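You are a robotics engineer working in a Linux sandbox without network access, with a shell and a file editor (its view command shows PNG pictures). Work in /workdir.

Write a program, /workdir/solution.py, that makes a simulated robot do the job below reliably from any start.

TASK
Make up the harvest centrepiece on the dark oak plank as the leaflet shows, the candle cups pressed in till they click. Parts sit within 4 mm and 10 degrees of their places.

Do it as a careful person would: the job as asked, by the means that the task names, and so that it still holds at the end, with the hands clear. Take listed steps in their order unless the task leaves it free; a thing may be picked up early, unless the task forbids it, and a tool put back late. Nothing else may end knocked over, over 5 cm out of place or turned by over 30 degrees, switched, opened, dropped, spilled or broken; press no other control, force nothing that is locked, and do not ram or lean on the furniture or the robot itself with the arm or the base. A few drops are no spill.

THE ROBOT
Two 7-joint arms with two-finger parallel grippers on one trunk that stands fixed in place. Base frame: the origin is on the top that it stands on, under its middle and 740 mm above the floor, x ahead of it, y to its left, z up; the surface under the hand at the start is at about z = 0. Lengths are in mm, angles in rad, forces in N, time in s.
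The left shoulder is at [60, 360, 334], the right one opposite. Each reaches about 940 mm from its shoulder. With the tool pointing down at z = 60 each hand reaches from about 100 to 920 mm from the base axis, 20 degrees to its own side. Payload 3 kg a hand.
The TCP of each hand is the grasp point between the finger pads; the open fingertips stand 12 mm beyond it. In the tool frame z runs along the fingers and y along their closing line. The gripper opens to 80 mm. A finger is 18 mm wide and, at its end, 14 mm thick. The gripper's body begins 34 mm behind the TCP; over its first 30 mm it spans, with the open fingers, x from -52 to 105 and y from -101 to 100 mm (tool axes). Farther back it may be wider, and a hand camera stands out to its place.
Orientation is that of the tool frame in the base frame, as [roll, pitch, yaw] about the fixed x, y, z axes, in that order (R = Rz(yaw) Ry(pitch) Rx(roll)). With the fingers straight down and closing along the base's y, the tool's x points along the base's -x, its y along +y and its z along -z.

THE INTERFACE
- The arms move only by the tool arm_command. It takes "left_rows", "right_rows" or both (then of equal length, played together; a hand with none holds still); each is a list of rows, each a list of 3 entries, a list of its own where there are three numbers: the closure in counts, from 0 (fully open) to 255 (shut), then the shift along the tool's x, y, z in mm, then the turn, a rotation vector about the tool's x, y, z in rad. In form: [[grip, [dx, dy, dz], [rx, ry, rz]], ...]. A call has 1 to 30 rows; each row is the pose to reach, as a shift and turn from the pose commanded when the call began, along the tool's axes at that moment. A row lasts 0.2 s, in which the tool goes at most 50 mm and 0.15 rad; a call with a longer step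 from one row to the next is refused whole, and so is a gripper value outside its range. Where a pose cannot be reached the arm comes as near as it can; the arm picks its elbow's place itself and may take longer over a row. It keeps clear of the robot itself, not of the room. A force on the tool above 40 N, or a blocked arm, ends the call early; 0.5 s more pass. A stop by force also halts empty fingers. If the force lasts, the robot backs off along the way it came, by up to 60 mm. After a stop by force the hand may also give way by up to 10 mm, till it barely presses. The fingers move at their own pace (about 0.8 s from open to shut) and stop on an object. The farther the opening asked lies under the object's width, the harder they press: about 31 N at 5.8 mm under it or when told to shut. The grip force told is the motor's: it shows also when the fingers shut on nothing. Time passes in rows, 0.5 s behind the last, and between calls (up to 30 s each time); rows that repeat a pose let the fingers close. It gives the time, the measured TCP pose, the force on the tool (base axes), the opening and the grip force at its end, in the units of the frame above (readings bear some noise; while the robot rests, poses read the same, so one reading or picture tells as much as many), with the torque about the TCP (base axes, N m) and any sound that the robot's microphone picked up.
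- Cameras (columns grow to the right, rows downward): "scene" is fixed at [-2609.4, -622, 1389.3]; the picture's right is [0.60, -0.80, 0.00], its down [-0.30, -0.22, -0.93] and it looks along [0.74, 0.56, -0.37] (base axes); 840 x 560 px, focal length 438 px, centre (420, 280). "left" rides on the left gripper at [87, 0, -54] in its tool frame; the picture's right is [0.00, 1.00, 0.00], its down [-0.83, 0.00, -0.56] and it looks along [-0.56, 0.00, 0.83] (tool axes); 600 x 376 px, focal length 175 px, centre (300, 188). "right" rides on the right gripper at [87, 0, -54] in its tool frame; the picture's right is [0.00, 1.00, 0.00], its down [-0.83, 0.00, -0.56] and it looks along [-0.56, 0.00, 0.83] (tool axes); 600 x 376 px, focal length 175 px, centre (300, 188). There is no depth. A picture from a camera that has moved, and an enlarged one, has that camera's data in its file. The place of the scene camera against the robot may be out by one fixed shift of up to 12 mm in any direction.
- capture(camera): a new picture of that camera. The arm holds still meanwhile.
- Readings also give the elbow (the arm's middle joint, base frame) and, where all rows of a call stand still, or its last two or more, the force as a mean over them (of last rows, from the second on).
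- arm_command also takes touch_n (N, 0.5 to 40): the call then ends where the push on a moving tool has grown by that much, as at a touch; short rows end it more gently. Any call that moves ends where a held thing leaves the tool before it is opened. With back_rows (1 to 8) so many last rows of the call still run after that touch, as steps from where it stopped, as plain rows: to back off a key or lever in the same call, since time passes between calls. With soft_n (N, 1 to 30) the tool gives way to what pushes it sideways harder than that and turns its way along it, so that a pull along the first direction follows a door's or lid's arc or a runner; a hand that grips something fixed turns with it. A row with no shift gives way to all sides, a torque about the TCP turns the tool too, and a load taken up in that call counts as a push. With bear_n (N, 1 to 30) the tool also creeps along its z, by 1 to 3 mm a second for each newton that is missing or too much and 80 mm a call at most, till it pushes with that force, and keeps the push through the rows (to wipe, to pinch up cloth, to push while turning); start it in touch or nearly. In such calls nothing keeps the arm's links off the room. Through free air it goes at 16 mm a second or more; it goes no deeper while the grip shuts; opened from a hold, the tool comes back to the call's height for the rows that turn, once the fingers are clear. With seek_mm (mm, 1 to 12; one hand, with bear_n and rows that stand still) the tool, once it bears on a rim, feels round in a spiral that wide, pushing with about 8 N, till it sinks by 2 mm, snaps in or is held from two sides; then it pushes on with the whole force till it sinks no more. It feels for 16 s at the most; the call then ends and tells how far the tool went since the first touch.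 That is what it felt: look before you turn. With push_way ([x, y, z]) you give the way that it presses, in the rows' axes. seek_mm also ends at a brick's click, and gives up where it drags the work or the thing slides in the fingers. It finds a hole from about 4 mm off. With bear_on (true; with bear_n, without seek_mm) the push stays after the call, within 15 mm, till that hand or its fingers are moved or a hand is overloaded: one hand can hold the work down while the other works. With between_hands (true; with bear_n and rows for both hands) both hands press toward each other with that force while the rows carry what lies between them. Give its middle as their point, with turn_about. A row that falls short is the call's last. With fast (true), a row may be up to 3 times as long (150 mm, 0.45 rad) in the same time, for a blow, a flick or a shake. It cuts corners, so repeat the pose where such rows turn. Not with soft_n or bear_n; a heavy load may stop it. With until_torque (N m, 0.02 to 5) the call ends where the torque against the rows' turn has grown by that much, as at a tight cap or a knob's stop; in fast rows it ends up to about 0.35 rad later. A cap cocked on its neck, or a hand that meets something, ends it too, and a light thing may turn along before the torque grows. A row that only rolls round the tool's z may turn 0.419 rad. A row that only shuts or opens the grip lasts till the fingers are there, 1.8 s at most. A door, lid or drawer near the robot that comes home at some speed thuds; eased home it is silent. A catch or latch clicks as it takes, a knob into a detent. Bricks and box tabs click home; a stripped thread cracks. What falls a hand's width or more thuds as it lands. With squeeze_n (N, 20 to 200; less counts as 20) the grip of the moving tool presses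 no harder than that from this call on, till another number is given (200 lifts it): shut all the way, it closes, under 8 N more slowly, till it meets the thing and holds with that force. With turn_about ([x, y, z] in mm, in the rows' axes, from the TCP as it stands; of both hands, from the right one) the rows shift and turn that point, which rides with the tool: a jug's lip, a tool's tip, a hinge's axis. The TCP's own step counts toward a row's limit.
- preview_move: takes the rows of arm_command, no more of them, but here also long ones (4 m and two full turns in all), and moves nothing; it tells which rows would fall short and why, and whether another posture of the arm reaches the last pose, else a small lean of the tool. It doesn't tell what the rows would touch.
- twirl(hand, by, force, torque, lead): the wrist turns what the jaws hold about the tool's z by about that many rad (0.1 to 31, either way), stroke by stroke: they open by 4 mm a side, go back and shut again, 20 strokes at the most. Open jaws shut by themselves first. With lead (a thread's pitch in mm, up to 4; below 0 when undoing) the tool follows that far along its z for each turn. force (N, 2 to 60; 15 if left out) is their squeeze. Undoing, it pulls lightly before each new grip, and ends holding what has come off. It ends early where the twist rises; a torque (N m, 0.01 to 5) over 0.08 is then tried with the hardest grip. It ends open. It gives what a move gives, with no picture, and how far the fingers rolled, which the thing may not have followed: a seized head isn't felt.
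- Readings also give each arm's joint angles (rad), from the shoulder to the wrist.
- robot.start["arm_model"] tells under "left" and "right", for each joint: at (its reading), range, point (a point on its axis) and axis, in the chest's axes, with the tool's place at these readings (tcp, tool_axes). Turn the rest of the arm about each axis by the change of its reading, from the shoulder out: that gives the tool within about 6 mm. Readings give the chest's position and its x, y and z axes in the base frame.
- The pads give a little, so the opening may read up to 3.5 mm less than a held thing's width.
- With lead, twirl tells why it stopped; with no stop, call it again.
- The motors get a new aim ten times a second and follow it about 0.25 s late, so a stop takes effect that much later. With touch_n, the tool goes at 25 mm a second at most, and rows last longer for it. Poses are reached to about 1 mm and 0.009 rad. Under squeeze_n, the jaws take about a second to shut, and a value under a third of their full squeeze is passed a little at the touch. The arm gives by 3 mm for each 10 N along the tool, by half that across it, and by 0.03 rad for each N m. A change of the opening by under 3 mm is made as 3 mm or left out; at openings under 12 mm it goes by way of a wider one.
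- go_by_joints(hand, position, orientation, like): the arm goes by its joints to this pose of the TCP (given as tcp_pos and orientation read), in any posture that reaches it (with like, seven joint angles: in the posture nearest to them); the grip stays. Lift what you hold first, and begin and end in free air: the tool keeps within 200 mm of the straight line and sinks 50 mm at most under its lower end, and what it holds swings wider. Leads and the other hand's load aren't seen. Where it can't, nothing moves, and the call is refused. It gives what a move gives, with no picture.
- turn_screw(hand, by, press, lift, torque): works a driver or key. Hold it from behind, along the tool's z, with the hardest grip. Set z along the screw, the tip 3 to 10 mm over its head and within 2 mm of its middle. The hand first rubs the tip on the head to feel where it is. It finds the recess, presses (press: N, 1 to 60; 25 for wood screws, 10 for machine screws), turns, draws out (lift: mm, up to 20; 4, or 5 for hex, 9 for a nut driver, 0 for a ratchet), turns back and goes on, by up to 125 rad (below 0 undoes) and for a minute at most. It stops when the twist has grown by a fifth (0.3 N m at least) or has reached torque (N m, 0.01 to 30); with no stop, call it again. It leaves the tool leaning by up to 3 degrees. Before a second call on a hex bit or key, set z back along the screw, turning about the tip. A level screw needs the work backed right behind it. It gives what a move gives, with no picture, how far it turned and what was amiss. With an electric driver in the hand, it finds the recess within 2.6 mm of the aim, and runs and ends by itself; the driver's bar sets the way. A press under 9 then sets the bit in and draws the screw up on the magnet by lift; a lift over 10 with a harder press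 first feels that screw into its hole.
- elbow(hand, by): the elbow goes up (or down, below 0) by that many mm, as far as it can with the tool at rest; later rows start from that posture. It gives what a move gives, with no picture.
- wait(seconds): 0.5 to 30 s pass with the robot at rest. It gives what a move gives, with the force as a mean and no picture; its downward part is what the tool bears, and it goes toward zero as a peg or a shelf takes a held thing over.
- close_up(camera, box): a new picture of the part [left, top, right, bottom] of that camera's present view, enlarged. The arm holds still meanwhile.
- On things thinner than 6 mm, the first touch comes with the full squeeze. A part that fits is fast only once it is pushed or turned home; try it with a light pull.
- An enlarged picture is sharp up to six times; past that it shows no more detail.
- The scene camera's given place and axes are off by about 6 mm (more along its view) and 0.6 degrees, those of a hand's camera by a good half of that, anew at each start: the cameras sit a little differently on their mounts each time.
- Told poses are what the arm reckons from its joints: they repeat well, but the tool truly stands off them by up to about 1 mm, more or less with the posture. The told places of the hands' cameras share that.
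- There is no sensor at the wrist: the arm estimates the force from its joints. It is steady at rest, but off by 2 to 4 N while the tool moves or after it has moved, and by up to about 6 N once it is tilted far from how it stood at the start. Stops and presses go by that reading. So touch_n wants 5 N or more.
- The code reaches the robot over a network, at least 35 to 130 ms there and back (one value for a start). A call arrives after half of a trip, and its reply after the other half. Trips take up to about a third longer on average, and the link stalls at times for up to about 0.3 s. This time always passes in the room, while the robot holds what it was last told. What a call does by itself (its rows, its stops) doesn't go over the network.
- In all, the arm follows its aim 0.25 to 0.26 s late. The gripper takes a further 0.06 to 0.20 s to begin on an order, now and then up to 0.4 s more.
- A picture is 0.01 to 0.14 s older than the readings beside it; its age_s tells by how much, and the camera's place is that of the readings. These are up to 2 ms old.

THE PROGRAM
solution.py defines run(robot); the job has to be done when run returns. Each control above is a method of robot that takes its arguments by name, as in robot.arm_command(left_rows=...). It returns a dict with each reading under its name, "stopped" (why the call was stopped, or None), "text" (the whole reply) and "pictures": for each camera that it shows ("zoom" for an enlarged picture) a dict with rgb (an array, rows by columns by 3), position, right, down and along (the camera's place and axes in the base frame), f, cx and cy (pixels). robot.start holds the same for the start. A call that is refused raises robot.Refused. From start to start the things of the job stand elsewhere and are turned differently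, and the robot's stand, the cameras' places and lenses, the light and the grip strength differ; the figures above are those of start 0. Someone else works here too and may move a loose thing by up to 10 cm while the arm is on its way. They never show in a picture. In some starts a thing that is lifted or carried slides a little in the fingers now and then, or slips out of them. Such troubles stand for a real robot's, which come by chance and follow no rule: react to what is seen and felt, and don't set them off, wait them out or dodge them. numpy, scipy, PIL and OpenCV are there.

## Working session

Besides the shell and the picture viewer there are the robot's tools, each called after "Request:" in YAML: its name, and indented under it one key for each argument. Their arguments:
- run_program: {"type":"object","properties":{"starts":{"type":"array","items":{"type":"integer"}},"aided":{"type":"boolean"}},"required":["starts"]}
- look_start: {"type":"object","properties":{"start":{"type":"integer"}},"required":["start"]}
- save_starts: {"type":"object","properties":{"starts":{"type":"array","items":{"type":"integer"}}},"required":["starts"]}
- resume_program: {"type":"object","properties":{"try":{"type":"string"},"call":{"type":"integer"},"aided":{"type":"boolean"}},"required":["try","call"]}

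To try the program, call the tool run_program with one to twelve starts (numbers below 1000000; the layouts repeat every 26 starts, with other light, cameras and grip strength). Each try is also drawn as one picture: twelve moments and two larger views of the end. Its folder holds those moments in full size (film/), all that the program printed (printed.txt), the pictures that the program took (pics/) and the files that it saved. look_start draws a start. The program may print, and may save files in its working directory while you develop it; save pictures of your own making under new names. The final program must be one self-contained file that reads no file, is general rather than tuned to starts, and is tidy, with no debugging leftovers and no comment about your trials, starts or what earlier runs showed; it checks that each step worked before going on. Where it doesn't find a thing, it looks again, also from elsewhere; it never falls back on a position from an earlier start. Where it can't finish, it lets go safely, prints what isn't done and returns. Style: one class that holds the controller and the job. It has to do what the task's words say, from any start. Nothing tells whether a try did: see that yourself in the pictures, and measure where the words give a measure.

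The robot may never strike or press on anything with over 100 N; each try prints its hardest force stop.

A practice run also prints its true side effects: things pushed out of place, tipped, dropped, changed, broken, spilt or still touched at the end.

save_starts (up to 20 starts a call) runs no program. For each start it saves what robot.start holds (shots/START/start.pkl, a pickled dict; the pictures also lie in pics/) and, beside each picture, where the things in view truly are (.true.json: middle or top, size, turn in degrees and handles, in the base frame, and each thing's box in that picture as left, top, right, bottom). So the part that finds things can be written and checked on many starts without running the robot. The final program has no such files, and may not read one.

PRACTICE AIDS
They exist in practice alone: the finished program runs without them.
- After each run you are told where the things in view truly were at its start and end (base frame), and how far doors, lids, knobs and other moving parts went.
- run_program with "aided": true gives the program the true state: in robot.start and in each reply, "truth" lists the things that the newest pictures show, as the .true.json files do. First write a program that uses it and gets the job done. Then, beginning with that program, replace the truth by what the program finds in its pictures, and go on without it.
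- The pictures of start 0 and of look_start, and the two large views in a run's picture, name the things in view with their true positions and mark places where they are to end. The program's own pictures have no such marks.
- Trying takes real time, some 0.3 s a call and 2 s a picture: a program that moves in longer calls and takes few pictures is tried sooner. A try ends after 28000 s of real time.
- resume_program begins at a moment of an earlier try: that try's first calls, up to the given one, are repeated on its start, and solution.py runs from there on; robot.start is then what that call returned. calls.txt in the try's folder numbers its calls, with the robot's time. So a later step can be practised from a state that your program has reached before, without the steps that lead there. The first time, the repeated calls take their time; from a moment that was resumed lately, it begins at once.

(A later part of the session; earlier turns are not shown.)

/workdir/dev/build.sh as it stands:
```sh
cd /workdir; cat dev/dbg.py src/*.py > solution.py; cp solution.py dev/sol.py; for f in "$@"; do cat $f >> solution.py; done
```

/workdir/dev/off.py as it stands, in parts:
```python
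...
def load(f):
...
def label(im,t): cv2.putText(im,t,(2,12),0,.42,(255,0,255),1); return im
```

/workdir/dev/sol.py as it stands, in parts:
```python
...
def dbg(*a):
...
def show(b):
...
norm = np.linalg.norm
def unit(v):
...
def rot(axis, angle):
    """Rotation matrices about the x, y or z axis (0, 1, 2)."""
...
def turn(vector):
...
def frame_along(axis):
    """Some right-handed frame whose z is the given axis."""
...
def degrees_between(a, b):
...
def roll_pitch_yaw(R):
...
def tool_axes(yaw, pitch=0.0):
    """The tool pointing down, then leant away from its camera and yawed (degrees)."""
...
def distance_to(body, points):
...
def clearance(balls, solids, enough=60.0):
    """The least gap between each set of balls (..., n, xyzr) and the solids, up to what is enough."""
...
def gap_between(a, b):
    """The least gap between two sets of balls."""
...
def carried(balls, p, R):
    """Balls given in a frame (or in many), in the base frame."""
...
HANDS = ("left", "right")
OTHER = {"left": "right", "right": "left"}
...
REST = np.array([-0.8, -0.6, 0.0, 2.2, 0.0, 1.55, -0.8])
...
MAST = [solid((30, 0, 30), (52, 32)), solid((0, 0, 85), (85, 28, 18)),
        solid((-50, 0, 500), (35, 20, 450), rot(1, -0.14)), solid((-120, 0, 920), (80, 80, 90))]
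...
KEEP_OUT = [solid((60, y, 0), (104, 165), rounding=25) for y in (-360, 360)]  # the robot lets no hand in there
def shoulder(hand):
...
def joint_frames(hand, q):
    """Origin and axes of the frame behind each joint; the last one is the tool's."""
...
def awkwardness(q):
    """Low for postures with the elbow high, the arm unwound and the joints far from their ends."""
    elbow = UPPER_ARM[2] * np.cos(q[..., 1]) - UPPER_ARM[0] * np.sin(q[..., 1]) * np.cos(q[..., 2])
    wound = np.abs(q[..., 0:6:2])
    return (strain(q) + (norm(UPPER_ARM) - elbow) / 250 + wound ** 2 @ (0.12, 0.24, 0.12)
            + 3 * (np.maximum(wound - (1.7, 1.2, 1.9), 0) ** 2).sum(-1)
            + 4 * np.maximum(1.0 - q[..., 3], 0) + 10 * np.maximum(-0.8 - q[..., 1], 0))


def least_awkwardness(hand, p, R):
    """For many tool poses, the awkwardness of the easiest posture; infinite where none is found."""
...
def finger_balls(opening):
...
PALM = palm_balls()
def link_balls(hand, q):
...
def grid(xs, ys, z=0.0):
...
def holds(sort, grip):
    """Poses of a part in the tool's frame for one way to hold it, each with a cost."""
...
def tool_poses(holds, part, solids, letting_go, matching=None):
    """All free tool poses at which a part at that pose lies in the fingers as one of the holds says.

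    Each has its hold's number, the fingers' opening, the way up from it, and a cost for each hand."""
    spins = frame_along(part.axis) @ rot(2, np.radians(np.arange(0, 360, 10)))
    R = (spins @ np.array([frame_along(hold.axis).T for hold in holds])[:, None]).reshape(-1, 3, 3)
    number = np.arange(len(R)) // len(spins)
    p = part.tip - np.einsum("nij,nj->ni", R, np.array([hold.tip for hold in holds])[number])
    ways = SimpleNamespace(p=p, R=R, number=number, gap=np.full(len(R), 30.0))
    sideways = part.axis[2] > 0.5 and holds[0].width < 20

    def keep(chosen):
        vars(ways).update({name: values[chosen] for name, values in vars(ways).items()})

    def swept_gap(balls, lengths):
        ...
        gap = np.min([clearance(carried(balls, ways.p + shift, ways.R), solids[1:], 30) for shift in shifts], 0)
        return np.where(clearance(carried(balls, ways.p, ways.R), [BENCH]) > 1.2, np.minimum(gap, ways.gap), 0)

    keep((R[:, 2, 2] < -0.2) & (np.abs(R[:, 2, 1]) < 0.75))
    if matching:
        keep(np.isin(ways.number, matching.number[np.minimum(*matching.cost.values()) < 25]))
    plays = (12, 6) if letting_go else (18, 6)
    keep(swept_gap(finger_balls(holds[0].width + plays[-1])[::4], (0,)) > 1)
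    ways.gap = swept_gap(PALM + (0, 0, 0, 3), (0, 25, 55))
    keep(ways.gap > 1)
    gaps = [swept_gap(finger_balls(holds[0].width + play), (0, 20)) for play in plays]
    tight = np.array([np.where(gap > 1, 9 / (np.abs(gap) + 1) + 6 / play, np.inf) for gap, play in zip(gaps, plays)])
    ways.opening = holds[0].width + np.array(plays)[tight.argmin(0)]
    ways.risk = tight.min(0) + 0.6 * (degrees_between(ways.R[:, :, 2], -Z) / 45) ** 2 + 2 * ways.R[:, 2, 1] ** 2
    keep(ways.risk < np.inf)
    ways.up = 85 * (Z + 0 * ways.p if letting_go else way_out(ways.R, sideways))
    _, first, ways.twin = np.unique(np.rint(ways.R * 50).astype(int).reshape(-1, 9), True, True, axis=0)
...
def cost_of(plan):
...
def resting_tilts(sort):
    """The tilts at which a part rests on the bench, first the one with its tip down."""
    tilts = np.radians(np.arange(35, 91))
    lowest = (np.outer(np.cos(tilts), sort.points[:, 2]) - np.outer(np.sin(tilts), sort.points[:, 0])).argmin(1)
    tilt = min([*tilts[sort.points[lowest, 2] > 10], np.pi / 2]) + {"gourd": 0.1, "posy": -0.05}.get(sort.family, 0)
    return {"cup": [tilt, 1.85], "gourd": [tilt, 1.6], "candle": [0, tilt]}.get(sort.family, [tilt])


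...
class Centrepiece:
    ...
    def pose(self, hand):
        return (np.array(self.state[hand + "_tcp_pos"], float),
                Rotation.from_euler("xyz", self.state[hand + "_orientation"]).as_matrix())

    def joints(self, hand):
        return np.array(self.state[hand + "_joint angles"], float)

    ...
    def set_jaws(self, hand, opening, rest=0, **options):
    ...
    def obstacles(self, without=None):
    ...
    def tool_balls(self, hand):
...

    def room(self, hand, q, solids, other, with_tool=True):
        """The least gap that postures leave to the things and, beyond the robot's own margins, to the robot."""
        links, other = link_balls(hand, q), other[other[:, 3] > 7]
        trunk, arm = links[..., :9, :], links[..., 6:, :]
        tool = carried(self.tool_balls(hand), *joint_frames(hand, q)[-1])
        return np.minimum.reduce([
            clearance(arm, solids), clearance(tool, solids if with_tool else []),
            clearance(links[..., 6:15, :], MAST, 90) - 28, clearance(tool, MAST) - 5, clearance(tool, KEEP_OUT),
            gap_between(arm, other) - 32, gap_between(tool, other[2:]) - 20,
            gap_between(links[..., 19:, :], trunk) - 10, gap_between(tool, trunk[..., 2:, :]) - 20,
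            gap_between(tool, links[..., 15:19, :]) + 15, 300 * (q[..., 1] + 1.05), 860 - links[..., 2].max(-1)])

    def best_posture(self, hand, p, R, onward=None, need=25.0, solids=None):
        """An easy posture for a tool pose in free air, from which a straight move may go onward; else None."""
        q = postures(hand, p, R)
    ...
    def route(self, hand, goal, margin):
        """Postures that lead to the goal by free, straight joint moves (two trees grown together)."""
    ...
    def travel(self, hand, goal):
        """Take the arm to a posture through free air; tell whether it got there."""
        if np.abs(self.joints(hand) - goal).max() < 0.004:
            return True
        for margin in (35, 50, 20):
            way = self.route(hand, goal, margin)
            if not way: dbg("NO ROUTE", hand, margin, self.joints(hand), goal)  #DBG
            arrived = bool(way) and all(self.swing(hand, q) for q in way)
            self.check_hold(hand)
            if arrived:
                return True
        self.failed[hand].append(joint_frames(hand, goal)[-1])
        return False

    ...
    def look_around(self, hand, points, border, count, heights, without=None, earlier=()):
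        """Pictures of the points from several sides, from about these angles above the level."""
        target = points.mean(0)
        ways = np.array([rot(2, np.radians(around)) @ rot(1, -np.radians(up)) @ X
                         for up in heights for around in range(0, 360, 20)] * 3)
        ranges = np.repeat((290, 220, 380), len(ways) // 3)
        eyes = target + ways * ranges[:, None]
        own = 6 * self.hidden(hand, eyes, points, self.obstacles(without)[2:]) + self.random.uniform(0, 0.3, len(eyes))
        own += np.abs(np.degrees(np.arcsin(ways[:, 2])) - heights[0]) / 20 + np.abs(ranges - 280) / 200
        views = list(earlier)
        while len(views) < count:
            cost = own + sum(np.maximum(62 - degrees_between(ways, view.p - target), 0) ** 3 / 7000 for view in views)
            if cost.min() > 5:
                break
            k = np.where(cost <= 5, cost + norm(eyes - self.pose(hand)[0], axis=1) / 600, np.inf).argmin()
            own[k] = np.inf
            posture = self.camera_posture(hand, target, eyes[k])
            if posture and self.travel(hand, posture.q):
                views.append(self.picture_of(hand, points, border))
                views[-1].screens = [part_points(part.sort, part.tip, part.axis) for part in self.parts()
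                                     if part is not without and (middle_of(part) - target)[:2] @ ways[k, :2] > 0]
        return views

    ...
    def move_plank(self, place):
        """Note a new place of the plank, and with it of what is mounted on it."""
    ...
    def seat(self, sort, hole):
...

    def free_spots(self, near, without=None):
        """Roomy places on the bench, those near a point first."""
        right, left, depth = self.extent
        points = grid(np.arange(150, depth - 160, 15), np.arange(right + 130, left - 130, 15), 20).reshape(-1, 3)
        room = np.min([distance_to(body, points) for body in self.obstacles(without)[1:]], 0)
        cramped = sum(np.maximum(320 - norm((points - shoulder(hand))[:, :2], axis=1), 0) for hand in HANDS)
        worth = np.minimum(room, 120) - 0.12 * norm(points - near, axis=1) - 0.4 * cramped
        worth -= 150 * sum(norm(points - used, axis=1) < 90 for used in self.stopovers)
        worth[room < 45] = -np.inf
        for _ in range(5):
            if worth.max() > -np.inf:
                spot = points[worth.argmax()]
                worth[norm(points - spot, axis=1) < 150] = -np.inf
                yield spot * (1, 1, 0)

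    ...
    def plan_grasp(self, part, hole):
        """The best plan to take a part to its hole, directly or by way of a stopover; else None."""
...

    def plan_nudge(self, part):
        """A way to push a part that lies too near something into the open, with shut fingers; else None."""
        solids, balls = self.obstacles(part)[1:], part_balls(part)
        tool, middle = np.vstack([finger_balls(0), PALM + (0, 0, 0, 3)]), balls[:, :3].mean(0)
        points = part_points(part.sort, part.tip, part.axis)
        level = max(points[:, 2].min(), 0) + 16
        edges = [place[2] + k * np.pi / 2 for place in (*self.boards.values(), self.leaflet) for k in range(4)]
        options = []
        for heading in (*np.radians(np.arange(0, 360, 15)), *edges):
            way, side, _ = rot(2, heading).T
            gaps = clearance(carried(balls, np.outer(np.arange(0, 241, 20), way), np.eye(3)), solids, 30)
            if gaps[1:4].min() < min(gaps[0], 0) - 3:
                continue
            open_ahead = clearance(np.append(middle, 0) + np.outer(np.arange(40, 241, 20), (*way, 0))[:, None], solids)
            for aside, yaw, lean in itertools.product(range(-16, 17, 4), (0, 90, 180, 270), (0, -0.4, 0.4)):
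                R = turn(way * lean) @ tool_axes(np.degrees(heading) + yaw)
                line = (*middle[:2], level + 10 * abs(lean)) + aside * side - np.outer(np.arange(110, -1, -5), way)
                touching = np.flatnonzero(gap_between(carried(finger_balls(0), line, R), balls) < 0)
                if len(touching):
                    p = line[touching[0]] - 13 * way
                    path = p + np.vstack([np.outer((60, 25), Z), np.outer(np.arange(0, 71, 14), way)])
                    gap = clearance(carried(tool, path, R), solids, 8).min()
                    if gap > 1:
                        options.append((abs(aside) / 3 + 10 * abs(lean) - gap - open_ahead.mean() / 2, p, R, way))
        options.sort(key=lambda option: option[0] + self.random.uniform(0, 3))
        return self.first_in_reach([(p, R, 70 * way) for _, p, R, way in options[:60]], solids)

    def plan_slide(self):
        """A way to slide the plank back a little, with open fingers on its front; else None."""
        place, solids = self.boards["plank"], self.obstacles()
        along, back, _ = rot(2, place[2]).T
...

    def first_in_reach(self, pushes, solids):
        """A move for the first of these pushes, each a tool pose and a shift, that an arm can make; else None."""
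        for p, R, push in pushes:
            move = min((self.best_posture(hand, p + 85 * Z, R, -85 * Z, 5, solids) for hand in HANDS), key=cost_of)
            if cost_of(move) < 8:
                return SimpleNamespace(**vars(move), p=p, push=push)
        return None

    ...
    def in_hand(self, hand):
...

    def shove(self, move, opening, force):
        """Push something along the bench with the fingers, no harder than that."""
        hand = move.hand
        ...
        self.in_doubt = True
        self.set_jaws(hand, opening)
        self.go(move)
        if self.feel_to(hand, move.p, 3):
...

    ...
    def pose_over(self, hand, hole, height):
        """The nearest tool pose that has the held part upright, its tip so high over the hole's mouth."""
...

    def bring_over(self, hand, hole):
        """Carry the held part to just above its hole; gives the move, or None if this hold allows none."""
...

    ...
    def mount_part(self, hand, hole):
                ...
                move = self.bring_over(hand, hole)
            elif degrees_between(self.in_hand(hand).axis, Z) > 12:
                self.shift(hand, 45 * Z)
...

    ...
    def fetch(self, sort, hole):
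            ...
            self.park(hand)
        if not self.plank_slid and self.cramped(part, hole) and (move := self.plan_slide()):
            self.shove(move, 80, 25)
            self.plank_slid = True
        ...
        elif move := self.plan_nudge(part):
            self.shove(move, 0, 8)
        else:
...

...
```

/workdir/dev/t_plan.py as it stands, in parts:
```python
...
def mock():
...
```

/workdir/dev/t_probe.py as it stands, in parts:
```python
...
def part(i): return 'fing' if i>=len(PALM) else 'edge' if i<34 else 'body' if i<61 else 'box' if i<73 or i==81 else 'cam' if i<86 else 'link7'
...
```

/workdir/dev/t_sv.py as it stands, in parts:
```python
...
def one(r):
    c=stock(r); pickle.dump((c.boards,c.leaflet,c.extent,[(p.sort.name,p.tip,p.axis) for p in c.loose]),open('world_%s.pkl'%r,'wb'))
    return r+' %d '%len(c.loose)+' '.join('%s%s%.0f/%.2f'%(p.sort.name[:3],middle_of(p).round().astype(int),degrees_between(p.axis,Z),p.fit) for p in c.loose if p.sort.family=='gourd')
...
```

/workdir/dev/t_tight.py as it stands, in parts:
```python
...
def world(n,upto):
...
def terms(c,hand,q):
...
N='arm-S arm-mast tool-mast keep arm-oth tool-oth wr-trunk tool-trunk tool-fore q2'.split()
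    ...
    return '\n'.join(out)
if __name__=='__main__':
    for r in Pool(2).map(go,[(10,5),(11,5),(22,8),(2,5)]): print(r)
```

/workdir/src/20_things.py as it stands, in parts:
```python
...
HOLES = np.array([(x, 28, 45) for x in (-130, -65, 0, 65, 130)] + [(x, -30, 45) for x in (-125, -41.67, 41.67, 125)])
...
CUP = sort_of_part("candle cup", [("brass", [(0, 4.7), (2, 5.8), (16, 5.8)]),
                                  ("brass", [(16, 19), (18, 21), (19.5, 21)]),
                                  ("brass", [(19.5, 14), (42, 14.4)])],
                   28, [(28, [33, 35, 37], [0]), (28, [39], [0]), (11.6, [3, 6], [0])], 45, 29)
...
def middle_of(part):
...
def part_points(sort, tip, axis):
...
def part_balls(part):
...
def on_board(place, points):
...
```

```bash
cd /workdir/dev && cat > t_rt.py <<'EOF'
from t_tight import *
def wld(r):
    c=mock(); c.boards,c.leaflet,c.extent,L=pickle.load(open('world_%s.pkl'%r,'rb')); c.loose=[SimpleNamespace(sort=SORTS[n],tip=t,axis=a) for n,t,a in L]; return c
def put(c,h,q):
    p,R=joint_frames(h,q)[-1]; c.state.update({h+'_tcp_pos':p,h+'_orientation':roll_pitch_yaw(R),h+'_joint angles':q})
def cases():
    for f in sorted(glob.glob('/workdir/runs/025_*/log.txt')):
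        for l in open(f):
            m=re.search(r'NO ROUTE (\w+) 20 \[(.*)\] \[(.*)\]',l)
            if m:
                a,b=[np.array(x.split(),float) for x in m.groups()[1:]]
                if min(norm(a-REST),norm(b-REST))<.1: yield f.split('/')[3].replace('_start','_'),m[1],a,b
def tt(c,h,q): G=terms(c,h,q); o=np.argsort(G)[:2]; return ' '.join('%s %.0f'%(N[k],G[k]) for k in o)
def one(x):
    r,h,a,b=x; c=wld(r); put(c,h,a); t=time.time(); w=[c.route(h,b,m) for m in (35,20)]; q=a if norm(b-REST)<.1 else b
    return '%s %s %s tcp %s elbow %s | %s | %s %.0fs'%(r,h,q,joint_frames(h,q)[-1][0].round(),joint_frames(h,q)[3][0].round(),tt(c,h,q),[x and len(x) for x in w],time.time()-t)
if __name__=='__main__':
    c=wld('025_31'); q=np.array([1.46,-.36,-1.51,2.87,-2.31,-.16,.81]); print(dict(zip(N,terms(c,'left',q).round())),joint_frames('left',q)[-1][0])
    q=np.array([0.94,0.09,0.68,2.1,0.68,1.59,-3.18]); print(dict(zip(N,terms(c,'left',q).round())))
    for o in Pool(2).imap(one,list(cases())): print(o)
EOF
python3 t_rt.py; sh lg.sh 025_31 2200 2420 | cut -c1-150
```

```text
{'arm-S': np.float64(60.0), 'arm-mast': np.float64(62.0), 'tool-mast': np.float64(55.0), 'keep': np.float64(60.0), 'arm-oth': np.float64(477.0), 'tool-oth': np.float64(459.0), 'wr-trunk': np.float64(20.0), 'tool-trunk': np.float64(54.0), 'tool-fore': np.float64(125.0), 'q2': np.float64(207.0)} [310.89 207.09 148.61]
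{'arm-S': np.float64(-5.0), 'arm-mast': np.float64(62.0), 'tool-mast': np.float64(32.0), 'keep': np.float64(60.0), 'arm-oth': np.float64(-21.0), 'tool-oth': np.float64(31.0), 'wr-trunk': np.float64(318.0), 'tool-trunk': np.float64(296.0), 'tool-fore': np.float64(139.0), 'q2': np.float64(342.0)}
025_12 left [ 1.23  0.14  1.15  2.4  -0.62  1.4  -0.39] tcp [-139.   40.  195.] elbow [ 15. 262. 642.] | tool-mast 46 arm-S 60 | [None, None] 12s
025_12 left [ 2.35  0.52  0.14  2.13 -0.16  1.55 -0.01] tcp [-203.  131.   90.] elbow [-108.  206.  568.] | arm-mast 42 tool-mast 55 | [None, None] 12s
025_12 right [ 2.39  0.36 -0.01  2.29 -1.07  1.24 -0.49] tcp [-159.   52.  131.] elbow [ -77. -231.  601.] | tool-mast 46 arm-mast 59 | [None, None] 11s
025_12 left [ 0.89 -0.23  0.3   2.78  0.12  1.09 -0.37] tcp [157. 109. 161.] elbow [ 44. 341. 660.] | arm-S 49 tool-mast 55 | [1, 1] 0s
025_12 left [ 0.49 -0.74  1.94  2.45  0.27  1.48 -0.67] tcp [-95. 135. 128.] elbow [-184.  403.  547.] | tool-mast 25 arm-S 60 | [None, None] 10s
025_12 right [ 1.45 -0.16  1.1   2.58 -0.43  1.54 -0.44] tcp [ -98. -130.  222.] elbow [ -15. -364.  652.] | tool-mast 55 arm-S 60 | [4, None] 10s
025_12 right [ 0.86 -0.31  0.44  2.74 -0.45  0.4   1.17] tcp [197.  58. 242.] elbow [  17. -356.  658.] | arm-S 30 tool-mast 55 | [1, 1] 0s
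025_12 right [ 1.59 -0.32 -0.28  2.84  0.12  0.19 -0.38] tcp [164.  62. 239.] elbow [  83. -384.  659.] | arm-S 27 tool-mast 40 | [1, 1] 0s
025_12 right [-0.22  0.47  1.68  2.45 -1.21  0.65  1.29] tcp [121. 157. 240.] elbow [ 210. -309.  620.] | arm-S 32 tool-mast 39 | [1, 1] 0s
025_12 right [ 1.89 -0.19 -0.58  2.62 -0.59  0.37 -2.37] tcp [168. 111. 243.] elbow [ 100. -338.  657.] | arm-S 30 tool-mast 55 | [1, 1] 0s
025_12 right [ 1.11  0.11  0.19  2.83 -2.26  0.92 -0.2 ] tcp [241. -12. 101.] elbow [  97. -250.  639.] | tool-mast 33 arm-S 51 | [1, 1] 0s
025_12 right [ 0.33 -0.16  0.88  2.65 -0.6   0.51  1.73] tcp [248.  41. 191.] elbow [  41. -299.  654.] | arm-S 51 tool-mast 55 | [1, 1] 0s
025_26 left [-0.21 -0.8   1.62  2.97 -0.35 -0.35 -1.69] tcp [224. -11. 153.] elbow [-147.  232.  551.] | wr-trunk 31 arm-S 33 | [2, 1] 0s
025_27 left [ 0.93  0.06  0.3   2.93 -2.35  0.94 -0.15] tcp [251.  56.  98.] elbow [ 99. 267. 645.] | tool-mast 37 arm-S 60 | [2, 1] 0s
025_27 left [ 0.52  0.19  0.73  2.52 -0.26  0.22  0.07] tcp [ 195. -137.  157.] elbow [137. 253. 633.] | arm-S 42 tool-mast 55 | [1, 1] 0s
025_31 right [ 0.89  0.15  0.41  2.45 -0.92  0.2   1.11] tcp [162. 168. 182.] elbow [ 111. -244.  635.] | arm-S 43 tool-oth 49 | [1, 1] 0s
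025_31 right [ 0.99  0.26  0.31  2.37 -0.83  0.22 -2.12] tcp [171. 186. 154.] elbow [ 125. -215.  619.] | tool-oth 37 arm-S 43 | [2, 1] 0s
025_31 right [ 0.21  0.17  1.01  2.67 -0.35  0.02 -3.17] tcp [177. 110. 157.] elbow [ 140. -272.  638.] | arm-S 35 tool-mast 55 | [1, 1] 0s
025_31 right [ 0.51  0.23  0.74  2.55 -0.33  0.06 -3.17] tcp [181. 147. 156.] elbow [ 147. -247.  628.] | arm-S 35 tool-oth 52 | [1, 1] 0s
025_31 left [ 0.89 -0.26  0.48  2.62 -0.27  1.18 -0.6 ] tcp [185.  50. 222.] elbow [ 24. 344. 658.] | arm-S -4 tool-mast 48 | [1, 1] 0s
025_36 left [ 0.99  0.87  0.1   1.27 -0.04  1.96  0.05] tcp [ 324. -116.  148.] elbow [215. 109. 475.] | tool-mast 55 arm-S 60 | [2, 2] 0s
025_37 right [ 1.28  0.08  1.29  2.75 -0.09  1.42  0.05] tcp [ -82. -266.  140.] elbow [  -2. -291.  647.] | tool-trunk 47 keep 53 | [None, None] 10s
025_39 right [ 0.08 -0.6   0.67  2.78 -2.53 -0.48 -3.42] tcp [ 241. -134.  230.] elbow [ -69. -319.  631.] | tool-mast 55 wr-trunk 56 | [1, 1] 0s
025_39 right [ 1.02 -0.4   0.28  2.87 -0.52  0.39  1.23] tcp [184.  17. 228.] elbow [  14. -391.  656.] | tool-mast 44 arm-S 52 | [1, 1] 0s
025_39 left [ 1.16 -0.35  0.11  2.97  2.58 -0.11 -2.37] tcp [198. 143. 153.] elbow [ 39. 385. 659.] | wr-trunk 31 keep 36 | [1, 1] 0s
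025_48 right [ 1.42 -0.17  0.98  2.66 -1.09  0.72 -0.88] tcp [-191.  -13.  193.] elbow [  -9. -358.  653.] | tool-mast 55 arm-S 60 | [None, None] 10s
025_48 left [ 1.68  0.33  0.81  2.68 -1.18  1.35 -0.13] tcp [-88.  93.  90.] elbow [-16. 211. 615.] | tool-mast 22 arm-mast 49 | [None, None] 10s
025_48 left [ 1.1  -0.49  0.41  2.79  0.01  1.2  -0.51] tcp [107.  92. 225.] elbow [ -6. 418. 648.] | arm-S 4 tool-mast 14 | [2, 2] 0s
025_48 right [ 1.16  0.3  -0.05  2.11  0.07  0.89 -3.13] tcp [297. 131. 163.] elbow [ 133. -204.  612.] | tool-mast 55 arm-S 60 | [1, 1] 0s
025_48 left [ 1.75  0.47  0.94  2.59 -0.61  1.47  0.18] tcp [-120.  231.   91.] elbow [-39. 188. 594.] | arm-mast 34 tool-mast 55 | [None, None] 11s
shift left [-0. -0. -10.] TOUCH None [-1.2 -2.5 0.4]
laid [404.59 563.01 26.05] 91.42 [-1.2 -2.5 0.4]
2211 ===== green gourd 7 t 1491.8 cpu 337.27
examine green gourd [432.54 528.37 19.91] [27.96 7.35 -5.09] tilt 85.0 fit 0.71 33
2225 SETBACK the green gourd is not where it was
2225 ===== green gourd 7 t 1504.0 cpu 339.42
2248 stock 34
extent (np.float64(-430.0), np.float64(830.0), np.float64(775.0))
examine green gourd [432.28 528.58 19.88] [0.27 0.3 -1.17] tilt 86.08 fit 0.73 35
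direct 0 L9/l55,32/a-32/s0/h0.1/o18/w44
check 135 0.18 0.74
shut 41.0 18.1 [0.03 -0.08 0.49] [0.74 0.19 2.73]
over L8/l32/a-32/s0/h0.1/o12/w44 
REFUSED left it found no way there; nothing moved [1.46 -0.36 -1.51 2.87 -2.31 -0.16 0.81] [1.53 -0.37 -1.53 2.88 -2.35 -0.19 0.87]
REFUSED left it found no way there; nothing moved [1.46 -0.36 -1.51 2.87 -2.31 -0.16 0.81] [1.51 -0.37 -1.52 2.88 -2.33 -0.18 0.84]
REFUSED left it found no way there; nothing moved [1.46 -0.36 -1.51 2.87 -2.31 -0.16 0.81] [1.51 -0.37 -1.52 2.88 -2.33 -0.18 0.84]
over L11/l32/a-32/s0/h0.1/o12/w44 
REFUSED left it found no way there; nothing moved [1.46 -0.36 -1.51 2.87 -2.31 -0.16 0.81] [1.51 -0.37 -1.52 2.88 -2.34 -0.18 0.85]
REFUSED left it found no way there; nothing moved [1.46 -0.36 -1.51 2.87 -2.31 -0.16 0.81] [1.51 -0.37 -1.52 2.88 -2.34 -0.18 0.85]
REFUSED left it found no way there; nothing moved [1.46 -0.36 -1.51 2.87 -2.31 -0.16 0.81] [1.51 -0.37 -1.52 2.88 -2.34 -0.18 0.85]
over L15/l32/a-32/s0/h0.1/o12/w44 
REFUSED left it found no way there; nothing moved [1.46 -0.36 -1.51 2.87 -2.31 -0.16 0.81] [1.51 -0.37 -1.52 2.88 -2.34 -0.18 0.85]
REFUSED left it found no way there; nothing moved [1.46 -0.36 -1.51 2.87 -2.31 -0.16 0.81] [1.51 -0.37 -1.52 2.88 -2.34 -0.18 0.85]
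REFUSED left it found no way there; nothing moved [1.46 -0.36 -1.51 2.87 -2.31 -0.16 0.81] [1.51 -0.37 -1.52 2.88 -2.34 -0.18 0.85]
over L19/l32/a-32/s0/h0.1/o12/w44 
REFUSED left it found no way there; nothing moved [1.46 -0.36 -1.51 2.87 -2.31 -0.16 0.81] [1.51 -0.37 -1.52 2.88 -2.34 -0.18 0.85]
REFUSED left it found no way there; nothing moved [1.46 -0.36 -1.51 2.87 -2.31 -0.16 0.81] [1.51 -0.37 -1.52 2.88 -2.34 -0.18 0.85]
REFUSED left it found no way there; nothing moved [1.46 -0.36 -1.51 2.87 -2.31 -0.16 0.81] [1.51 -0.37 -1.52 2.88 -2.34 -0.18 0.85]
laid [549.77 -21.08 4.86] 64.89 [-2.1 -0.4 2.5]
2354 ===== green gourd 7 t 1607.0 cpu 354.49
examine green gourd [510.04 -52.1 19.97] [-12.81 -4.15 -2.71] tilt 93.71 fit 0.61 36
direct 0 NONE
stopover 0 R10/l6,23/a88/s0/h0.0/o18/w44
check 139 0.25 0.48
shut 41.0 16.8 [-0.14 -0. 0.13] [-0.52 0.04 0.59]
laid [501.06 -126.07 4.4] 64.62 [-0.9 0.5 0.7]
2416 ===== green gourd 7 t 1675.4 cpu 362.01
```

```bash
cd /workdir/dev && sh lg.sh 025_31 2400 4420 | grep -v "^check\|^shut\|^shift\|=====" | cut -c1-150; sh lg.sh 025_28 | awk '/===== green/{f=1} f' | grep "laid\|examine\|direct\|stopover"; grep -h "examine.*gourd" ../runs/01[7-9]*/log.txt ../runs/025*/log.txt | awk '{for(i=1;i<=NF;i++){if($i=="examine")n=$(i+1); if($i=="tilt")t=$(i+1)}; if(t>20) print n, int(t/5)*5}' | sort | uniq -c | tr '\n' ';'; cat > /tmp/x.py <<'EOF'
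from t_rt import *
R=[]
for f in glob.glob('/workdir/runs/0[12]*/log.txt'):
    for l in open(f):
        m=re.search(r'NO ROUTE (\w+) 35 \[(.*)\] \[(.*)\]',l) or re.search(r'SWING (\w+) None None \[(.*)\] \[',l)
        if m: R.append((m[1],tuple(np.array(m[2].split(),float))))
        m=re.search(r'over (\w)\S+ \[(.*)\]',l)
        if m: R.append(({'L':'left','R':'right'}[m[1]],tuple(np.array(m[2].split(),float))))
c=mock(); o=sorted((terms(c,h,np.array(q))[6],h,np.array(q).round(2).tolist()) for h,q in set(R))
for x in o[:12]: print(x)
EOF
cp /tmp/x.py x.py; python3 x.py
```

```text
laid [501.06 -126.07 4.4] 64.62 [-0.9 0.5 0.7]
examine green gourd [534.68 -160.04 19.89] [6.88 -7.04 -2.51] tilt 94.78 fit 0.64 37
direct 0 NONE
stopover 0 L11/l7,23/a88/s0/h0.0/o18/w44
laid [405.21 370.4 4.91] 64.8 [0.3 0.9 0.5]
examine green gourd [406.03 423.05 20.14] [0.83 14.65 -2.66] tilt 100.74 fit 0.7 38
direct 0 NONE
stopover 0 L10/l16,23/a-88/s0/h0.1/o18/w44
laid [351.31 638.53 4.73] 64.91 [-3.1 -0.2 2.7]
examine green gourd [381.29 602.8 19.89] [2.96 -8.96 -2.65] tilt 94.88 fit 0.68 39
direct 0 NONE
stopover 0 L11/l31,9/a-64/s0/h0.0/o18/w44
laid [420.41 94.69 4.78] 64.75 [2.9 -1.4 0.]
examine green gourd [414.37 48.4 19.91] [-6.03 -8.3 -2.79] tilt 85.0 fit 0.63 40
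direct 0 NONE
stopover 0 R10/l3,23/a88/s0/h0.0/o18/w44
laid [525.05 -221.16 4.69] 64.91 [-0.5 0.3 0.2]
examine green gourd [524.35 -265.47 19.89] [-0.65 -6.27 -2.61] tilt 84.9 fit 0.62 41
direct 0 NONE
stopover 0 L11/l3,23/a-88/s0/h0.0/o18/w44
laid [456.43 605.43 3.91] 64.8 [-1.5 -0.9 0.7]
examine green gourd [494.84 633.27 19.99] [11.54 0.97 -1.81] tilt 89.73 fit 0.65 42
direct 0 L26/l58,32/a-32/s0/h0.6/o18/w44
stopover 0 L13/l42,17/a-48/s0/h0.0/o18/w44
laid [140.74 -51. 4.8] 64.62 [0.3 -0.6 -0.3]
examine green gourd [173.95 -84.09 19.97] [6.35 -6.29 -2.83] tilt 89.54 fit 0.6 43
direct 0 NONE
stopover 0 L11/l10,15/a80/s0/h0.0/o18/w44
laid [585. 595.66 4.68] 64.59 [1.2 -1.3 -1.4]
END 2111.0 cpu 418.79 [289.85 159.77 3.7]
examine green gourd [178.83 -66.85 23.3] [1.29 -1.17 0.21] tilt 145.37 fit 0.76 32
direct 0 NONE
stopover 0 R18/l29,59/a120/s0/h0.6/o18/w44
direct 1 NONE
stopover 1 R17/l21,61/a128/s20/h2.0/o18/w44
direct 2 NONE
stopover 2 R15/l40,36/a-112/s0/h0.6/o18/w6
laid [165.09 32.23 23.77] 91.6 [1.2 0.6 -0.3]
examine green gourd [169.12 71.35 21.67] [3.88 -2.86 -0.93] tilt 84.21 fit 0.72 33
direct 0 R5/l22,64/a64/s0/h0.1/o18/w44
examine striped gourd [327.28 -300.61 37.44] [1.2 -0.64 -0.23] tilt 2.36 fit 0.87 36
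direct 0 L4/l10,8/a-8/s0/h0.0/o18/w46
      1 green 100;      3 green 125;      1 green 130;      5 green 140;      4 green 145;      9 green 55;      2 green 60;      2 green 65;      4 green 80;      5 green 85;      7 green 90;      1 green 95;      1 orange 140;      3 orange 50;      1 orange 55;      4 striped 140;      3 striped 55;      1 white 105;      1 white 130;      7 white 135;      2 white 25;      1 white 35;      3 white 50;     30 white 55;      1 white 90;(np.float64(6.864128299625179), 'left', [0.88, -0.42, -0.62, 2.96, 2.41, -0.32, -2.55])
(np.float64(7.0367505974021185), 'left', [1.66, -0.38, -1.55, 2.91, -2.38, -0.25, 0.92])
(np.float64(7.238110870017522), 'left', [1.67, -0.39, -1.55, 2.9, -2.42, -0.25, 0.98])
(np.float64(13.39587892634404), 'right', [0.27, -0.91, 1.34, 2.88, -2.42, -0.51, 0.73])
(np.float64(19.608762471167836), 'right', [1.7, -0.5, -0.9, 2.95, 2.09, -0.43, -2.24])
(np.float64(30.7679109322049), 'right', [1.68, -0.39, -0.85, 2.89, 2.23, -0.41, -2.18])
(np.float64(32.189459455435724), 'left', [0.19, -0.27, 0.98, 2.86, -2.09, -0.35, -1.38])
(np.float64(37.267564514063054), 'left', [0.13, -0.88, -1.02, 2.76, -1.84, 1.53, 1.02])
(np.float64(37.62756372537149), 'right', [-1.78, 0.91, 1.34, 2.97, 1.96, 0.19, -0.42])
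(np.float64(37.98414630770105), 'right', [1.73, -0.36, -0.89, 2.88, 2.12, -0.37, -2.06])
(np.float64(42.528466224672115), 'right', [-2.05, -0.71, 1.43, 2.95, 1.32, 1.46, 0.55])
(np.float64(45.224256312392214), 'right', [1.36, -0.05, -1.11, 2.97, 0.72, 1.37, 0.18])
```

```bash
cd /workdir/dev && for r in 017_36 018_29 019_24 019_33 019_39 019_46 019_48 019_49 025_12 025_26 025_39 025_48; do echo -n "$r: "; awk '/===== green/{f=1} /===== str/{f=0} f' ../runs/${r%_*}_start${r#*_}/log.txt | grep "laid\|examine" | sed 's/.*laid.*\] \([0-9.]*\) \[.*/L\1/; s/.*gourd \[[^]]* \([0-9.]*\) *\] .*tilt \([0-9.]*\).*/E\2(z\1)/' | tr '\n' ' '; echo; done; python3 see.py .48 025_31:32,33,37,40
```

```text
017_36: E141.38(z22.66) L64.97 E58.38(z23.08) 
018_29: E93.64(z23.13) L64.62 E58.66(z22.16) 
019_24: E142.0(z22.49) L64.79 E83.47(z) L64.72 E58.17(z23.03) 
019_33: E56.27(z24.48) L64.52 E83.48(z22.89) 
019_39: E145.51(z23.17) L64.57 E64.35(z23.35) L19.56 E1.14(z63.72) L64.69 E65.27(z53.03) E140.29(z22.64) L64.86 E56.99(z23.81) L64.89 E129.77(z) E143.55(z22.51) L64.65 E98.77(z23.43) L26.78 E1.84(z63.77) E1.24(z63.98) L64.75 
019_46: E94.0(z23.45) L64.9 E69.69(z23.23) L67.54 E1.64(z63.95) E1.15(z) 
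019_48: E128.54(z23.18) L64.69 E58.68(z) 
019_49: E63.96(z22.81) 
025_12: E57.5(z) 
025_26: E132.03(z22.86) L91.73 E94.71(z22.71) 
025_39: E145.77(z23.06) L64.53 E91.44(z22.32) 
025_48: E129.36(z23.12) L64.78 E58.68(z22.78) 
```

View /workdir/v/b.png

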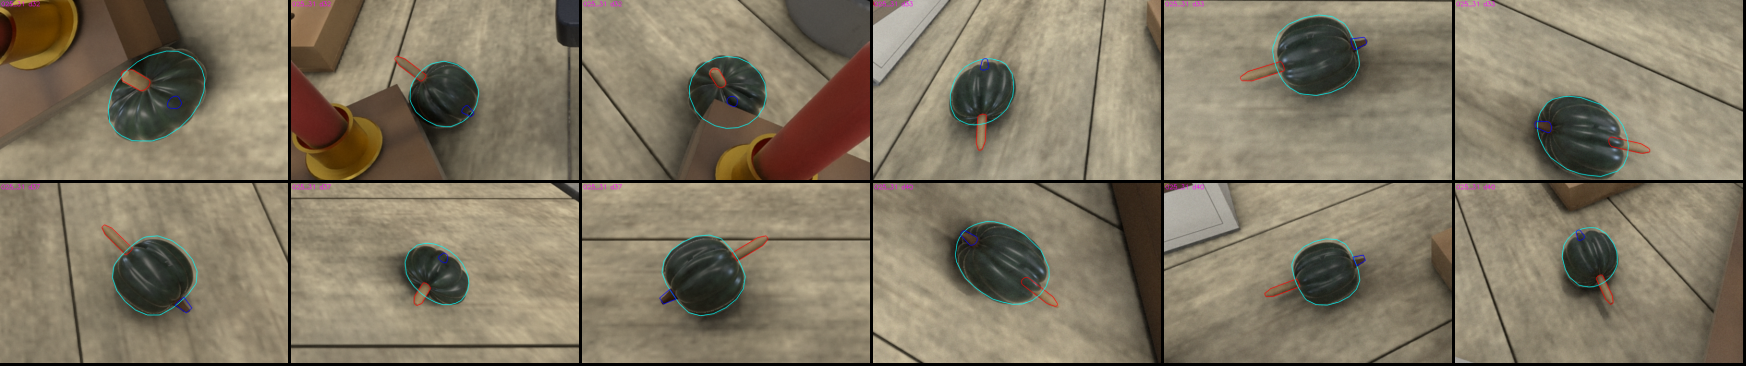

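```bash
cd /workdir && cat > /tmp/e.py <<'EOF'
import sys; sys.path.insert(0,'/workdir/dev'); from ed import *
fn('''    def free_spots(self, near, without=None):
        """Roomy places on the bench, those near a point first."""
        right, left, depth = self.extent
        points = grid(np.arange(150, depth - 160, 15), np.arange(right + 130, left - 130, 15), 20).reshape(-1, 3)
        worth = self.roominess(points, without) - 0.12 * norm(points - near, axis=1)
        worth -= 150 * sum(norm(points - used, axis=1) < 90 for used in self.stopovers)
        worth[clearance(np.insert(points, 3, 45, 1)[:, None], self.obstacles(without)[1:]) < 0] = -np.inf
        for _ in range(5):
            if worth.max() > -np.inf:
                spot = points[worth.argmax()]
                worth[norm(points - spot, axis=1) < 150] = -np.inf
                yield spot * (1, 1, 0)
''')
sub('''    def free_spots(self''','''    def roominess(self, points, without):
        """How well the hands can work at points: away from other things, the bench's edges and the arms' bases."""
        (x, y, _), (right, left, _) = points.T, self.extent
        gaps = [distance_to(body, points) for body in self.obstacles(without)[1:]]
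        near_bases = sum(np.maximum(320 - norm((points - shoulder(hand))[:, :2], axis=1), 0) for hand in HANDS)
        return np.minimum(np.min(gaps + [x - 40, y - right - 40, left - y - 40], 0), 120) - 0.4 * near_bases

    def free_spots(self''')
fn('''    def plan_nudge(self, part):
        """A way to push a part that lies too near something into the open; else None."""
        solids, balls = self.obstacles(part)[1:], part_balls(part)
        lowest = part_points(part.sort, part.tip, part.axis)[:, 2].min()
        middle = np.append(balls[:, :2].mean(0), max(lowest, 0) + 16)
        edges = [place[2] + k * np.pi / 2 for place in (*self.boards.values(), self.leaflet) for k in range(4)]
        stances = [(yaw, 0) for yaw in (0, 90, 180, 270)] + [(yaw, 0.35 * part.sort.length) for yaw in (0, 180)]
        lengths, pushes = np.arange(0, 241, 20), []
        for heading in (*np.radians(np.arange(0, 360, 15)), *edges):
            way, side, _ = rot(2, heading).T
            gaps = clearance(carried(balls, np.outer(lengths, way), np.eye(3)), solids, 30)
            free = lengths[np.cumprod(gaps > min(gaps[0], 0) - 3) > 0]
            gains = np.diff(self.roominess(middle + np.outer(free, way), part)).cumsum() - 0.2 * free[1:]
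            if free[-1] < 60 or gains[2] < -35:
                continue
            push = min(free[-1], 90) * way
            leans = 0.4 * np.array([0 * Z, way, -way, side, -side])
            for aside, (yaw, opening), lean in itertools.product(range(-16, 17, 8), stances, leans):
                R, fingers = turn(lean) @ tool_axes(np.degrees(heading) + yaw), finger_balls(opening)
                dip = -12 - (fingers[:, :3] @ R[2] - fingers[:, 3]).min()
                line = middle + dip * Z + aside * side - np.outer(np.arange(110, -1, -5), way)
                touching = line[gap_between(carried(fingers[::2], line, R), balls) < 0]
                for p in touching[:1] - 13 * way:
                    path = p + np.vstack([np.outer((60, 25), Z), np.linspace(0, push, 6)])
                    gap = clearance(carried(np.vstack([fingers, PALM + (0, 0, 0, 3)]), path, R), solids + KEEP_OUT, 8)
                    cost = abs(aside) / 3 + abs(dip) / 2 + 3 * (not opening) - gap.min() - gains[2:].max() / 5
                    if gap.min() > 1:
                        pushes.append((cost + self.random.uniform(0, 2), p, R, push, opening))
        return self.easiest(pushes, solids)
''')
fn('''    def plan_slide(self, hole):
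        """A way to push the plank's end with that hole back a little, turning it about the other end; else None."""
        place, solids, end = self.boards["plank"], self.obstacles(), np.sign(HOLES[hole, 0])
        along, back, _ = rot(2, place[2]).T
        lengths = np.arange(0, 40, 3)
        rear = on_board(place, np.linspace((-170 * end, 70, 20), (170 * end, 70, 20), 50))
        swept = rear + np.multiply.outer(np.outer(lengths, np.linspace(0.4, 1.7, 50)), back)
        length = 3 * np.cumprod(clearance(np.insert(swept, 3, 3, 2), solids) > 0).sum()
        tool, pushes = np.vstack([finger_balls(0), PALM + (0, 0, 0, 5)]), []
        for aside, lean, yaw in itertools.product((55, 40, 25, 10), (0.35, 0.6, 0.1), (90, -90)):
            p = on_board(place, (aside * end, -80, 26))
            R = turn(along * lean) @ tool_axes(np.degrees(place[2]) + yaw)
            gap = clearance(carried(tool, p + [3 * back, 0 * Z, 25 * Z, 55 * Z], R), solids + KEEP_OUT)
            if length > 10 and gap.min() > 1:
                pushes.append((10 * abs(lean - 0.35) - aside / 5, p, R, (length + 7) * back, 0))
        return self.easiest(pushes, solids)
''')
sub('def first_in_reach(','def easiest(')
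fn('''    def easiest(self, pushes, solids):
        """A move for the best of these pushes (cost, tool pose, shift, opening) that an arm can make; else None."""
        if not pushes:
            return None
        costs, p, R, shifts, openings = map(np.array, zip(*pushes))
        costs = costs + 2 * np.minimum(*(least_awkwardness(hand, p + 85 * Z, R) for hand in HANDS))
        for k in np.argsort(costs)[:150]:
            move = min((self.best_posture(hand, p[k] + 85 * Z, R[k], -85 * Z, 5, solids) for hand in HANDS),
                       key=cost_of)
            if cost_of(move) < 8:
                return SimpleNamespace(**vars(move), p=p[k], push=shifts[k], opening=openings[k])
        return None
''')
sub('def shove(self, move, opening, force)','def shove(self, move, force)')
sub('''        self.set_jaws(hand, opening)
        self.go(move)''','''        self.set_jaws(hand, move.opening)
        self.go(move)''')
sub('self.plan_slide()','self.plan_slide(hole)'); sub('self.shove(move, 80, 25)','self.shove(move, 25)'); sub('self.shove(move, 0, 8)','self.shove(move, 7)')
sub('''            + 4 * np.maximum(1.0 - q[..., 3], 0) + 10 * np.maximum(-0.8 - q[..., 1], 0))''',
'''            + 4 * np.maximum(1.0 - q[..., 3], 0) + 10 * np.maximum(-0.8 - q[..., 1], 0)
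            + 4 * np.maximum(-q[..., 1], 0) * np.maximum(wound[..., 1] - 1, 0))''')
sub('''        views = list(earlier)
''','''        own[eyes[:, 0] < 60] = np.inf
        views = list(earlier)
''')
sub('''{"gourd": 0.1, "posy": -0.05}''','''{"gourd": 0.02, "posy": -0.05}''')
sub('''"gourd": [tilt, 1.6]''','''"gourd": [tilt, 1.6, tilt - 0.3]''')
sub('''    spins = frame_along(part.axis) @ rot(2, np.radians(np.arange(0, 360, 10)))
''','''    step, margin = (10, 3) if len(holds) > 1 else (4, 0)
    spins = frame_along(part.axis) @ rot(2, np.radians(np.arange(0, 360, step)))
''')
sub('''swept_gap(PALM + (0, 0, 0, 3), (0, 25, 55))''','''swept_gap(PALM + (0, 0, 0, margin), (0, 25, 55))''')
fn('''    def room(self, hand, q, solids, other, with_tool=True):
        """The least gap that postures leave to the things; the robot guards itself, so less will do there."""
        links, other = link_balls(hand, q), other[other[:, 3] > 7]
        trunk, arm = links[..., :9, :], links[..., 6:, :]
        tool = carried(self.tool_balls(hand), *joint_frames(hand, q)[-1])
        guarded = np.minimum.reduce([
            clearance(tool, KEEP_OUT), gap_between(arm, other) - 32, gap_between(tool, other[2:]) - 20,
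            gap_between(links[..., 19:, :], trunk) - 30, gap_between(tool, trunk[..., 2:, :]) - 20,
            gap_between(tool, links[..., 15:19, :]) + 15])
        return np.minimum.reduce([
            clearance(arm, solids), clearance(tool, solids if with_tool else []), 1.5 * guarded + 4,
            clearance(links[..., 6:15, :], MAST, 90) - 28, clearance(tool, MAST) - 5,
            300 * (q[..., 1] + 1.05), 860 - links[..., 2].max(-1)])
''')
sub('''            elif degrees_between(self.in_hand(hand).axis, Z) > 12:''','''            elif not self.can_right(hand, hole):''')
sub('''    def bring_over(self''','''    def can_right(self, hand, hole):
        """Whether a small turn sets the held part upright, with room for the gripper all the way down."""
        sort = self.held[hand].sort
        p, R = self.pose_over(hand, hole, sort.seat - sort.mouth)
        gap = clearance(carried(PALM, p + np.outer((0, 25, 50), Z), R), self.obstacles()).min()
        return gap > -1 and degrees_between(self.in_hand(hand).axis, Z) < 12

    def bring_over(self''')
sub('''dbg("NO ROUTE", hand, margin, self.joints(hand), goal)''','''dbg("NO ROUTE", hand, margin, self.joints(hand), goal, "other", self.joints(OTHER[hand]))''')
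EOF
python3 /tmp/e.py && sh dev/build.sh && cd dev && cat > t_slide.py <<'EOF'
from t_rt import *
def feas(c,s,h):
    H=holds(s,s.grips[0]); w=tool_poses(H,c.seat(s,h),c.obstacles(),True); o=[]
    for hand in HANDS:
        A={}
        for k in np.argsort(w.cost[hand]):
            hd=H[w.number[k]]; a=round(np.degrees(np.arctan2(hd.axis[0],-hd.axis[2])))
            if a in A or w.cost[hand][k]>15: continue
            m=c.best_posture(hand,w.p[k]+w.up[k],w.R[k],-w.up[k],5,w.solids)
            if m and m.cost+w.risk[k]<12: A[a]=m.cost+w.risk[k]
        o.append(hand[0]+str(sorted(A)))
    return ' '.join(o)
def go(a):
    n,h=a; c,s=world(n,h); m=c.plan_slide(h); o='%d/%d before %s\n   %s'%(n,h,feas(c,s,h),m and (m.hand,round(m.cost,1),m.push.round()))
    if m:
        pl=c.boards['plank']; e=(rot(2,-pl[2])@(m.p-on_board(pl,(0,0,0))))[0]; cc=95**2/e; th=(norm(m.push)-9)/(e+cc)
        c.move_plank(np.append(on_board(pl,(0,cc*th,0))[:2],pl[2]+th)); o+=' e%.0f th%.0f c%.0f '%(e,np.degrees(th),cc*th)+feas(c,s,h)
    return o
def nudge(a):
    r,near,hole=a; c=wld(r); part=min(c.loose,key=lambda p:norm(middle_of(p)[:2]-near)); o=r; c.loose=[p for p in c.loose if p.sort is not CUP]
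    for _ in range(4):
        t=time.time(); g=c.plan_grasp(part,hole); o+='\n  %s %s %.0fs'%(middle_of(part),show(g),time.time()-t)
        if g: break
        t=time.time(); m=c.plan_nudge(part); o+=' nudge %s %.0fs'%(m and (m.hand,round(m.cost,1),m.p.round(),m.push.round(),m.opening,m.q),time.time()-t)
        if not m: break
        part.tip=part.tip+m.push-10*unit(m.push)
    return o
if __name__=='__main__':
    for r in Pool(2).map(nudge,[('025_27',(226,-431),3),('025_37',(74,-201),3)]): print(r)
    for r in Pool(2).map(go,[(10,5),(11,5),(22,8),(2,5),(6,5),(4,7),(5,7)]): print(r)
EOF
python3 t_slide.py
```

```text
025_27
  [ 225.78 -432.2     9.26] NONE 1s nudge ('right', np.float64(5.5), array([ 225., -400.,   20.]), array([-23., -87.,   0.]), np.int64(0), array([-1.11,  0.14,  0.14,  2.91, -2.45, -0.45, -1.38])) 4s
  [ 205.07 -509.47    9.26] R7/l22,64/a64/s0/h0.6/o18/w15 1s
025_37
  [  74.74 -201.96    9.32] NONE 1s nudge ('left', np.float64(2.4), array([ 106., -227.,   18.]), array([ 1., 90.,  0.]), np.int64(0), array([ 0.78,  0.57,  0.59,  2.2 , -1.19,  0.18,  0.8 ])) 4s
  [  75.55 -121.97    9.32] L5/l34,48/a48/s0/h0.6/o18/w15 1s
10/5 before l[] r[]
   ('right', np.float64(5.2), array([-16.,  46.,   0.])) e-40 th-9 c34 l[-56, 0, 56] r[-8, 0]
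11/5 before l[] r[]
   ('right', np.float64(1.5), array([49.,  6.,  0.])) e-25 th-6 c37 l[-8, 0] r[0]
22/8 before l[] r[]
   ('right', np.float64(1.5), array([ -7., -27.,   0.])) e40 th4 c16 l[-8] r[0]
2/5 before l[] r[]
   None
6/5 before l[-8, 0] r[0]
   ('right', np.float64(1.9), array([49.,  0.,  0.])) e-10 th-3 c40 l[-32, -24, -16, -8, 24, 32, 40, 48, 56, 64] r[-56, -16, -8, 56, 64, 72]
4/7 before l[-16, -8] r[-16, -8, 0, 64]
   None
5/7 before l[-24, -16, -8, 8, 24] r[-24, -16, -8, 0, 8, 24]
   None
```

```bash
cd /workdir/dev && cat > t_fine.py <<'EOF'
from t_rt import *
def go(a):
    n,h,d=a; c,s=world(n,h); pl=c.boards['plank']; c.move_plank(np.append(on_board(pl,(0,d,0))[:2],pl[2])); seat=c.seat(s,h); S=c.obstacles()[1:]
    A=np.arange(-76,77,4); Yw=np.arange(0,360,4); m=middle_of(seat)
    R=np.array([[tool_axes(y+np.degrees(pl[2]),a) for y in Yw] for a in A]); p=m-6*R[...,2]
    g=np.minimum(clearance(carried(PALM,p,R),S),clearance(carried(finger_balls(56),p,R),S)*5); k=clearance(carried(PALM,p,R),KEEP_OUT)
    im=np.zeros(g.shape+(3,),np.uint8); im[...,1]=np.clip(g*12+60,0,255)*(g>0); im[...,0]=np.clip(60-k*6,0,255)*(k<0)*(g>0); im[...,2]=(np.minimum(g,k+4)>4)*255
    return label(cv2.resize(im,None,fx=5,fy=5,interpolation=0),'%d/%d +%d %s'%(n,h,d,seat.tip.round()))
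L=Pool(2).map(go,[(n,h,d) for d in (0,35,55) for n,h in ((10,5),(11,5),(22,8),(2,5))]+[(4,7,0),(5,7,0),(4,6,0),(0,7,0)])
cv2.imwrite('/workdir/v/b.png',np.vstack([np.hstack([np.pad(x,((1,1),(1,1),(0,0)),constant_values=255) for x in L[i:i+4]]) for i in range(0,16,4)])[...,::-1])
EOF
python3 t_fine.py
```

```text
(no output)
```

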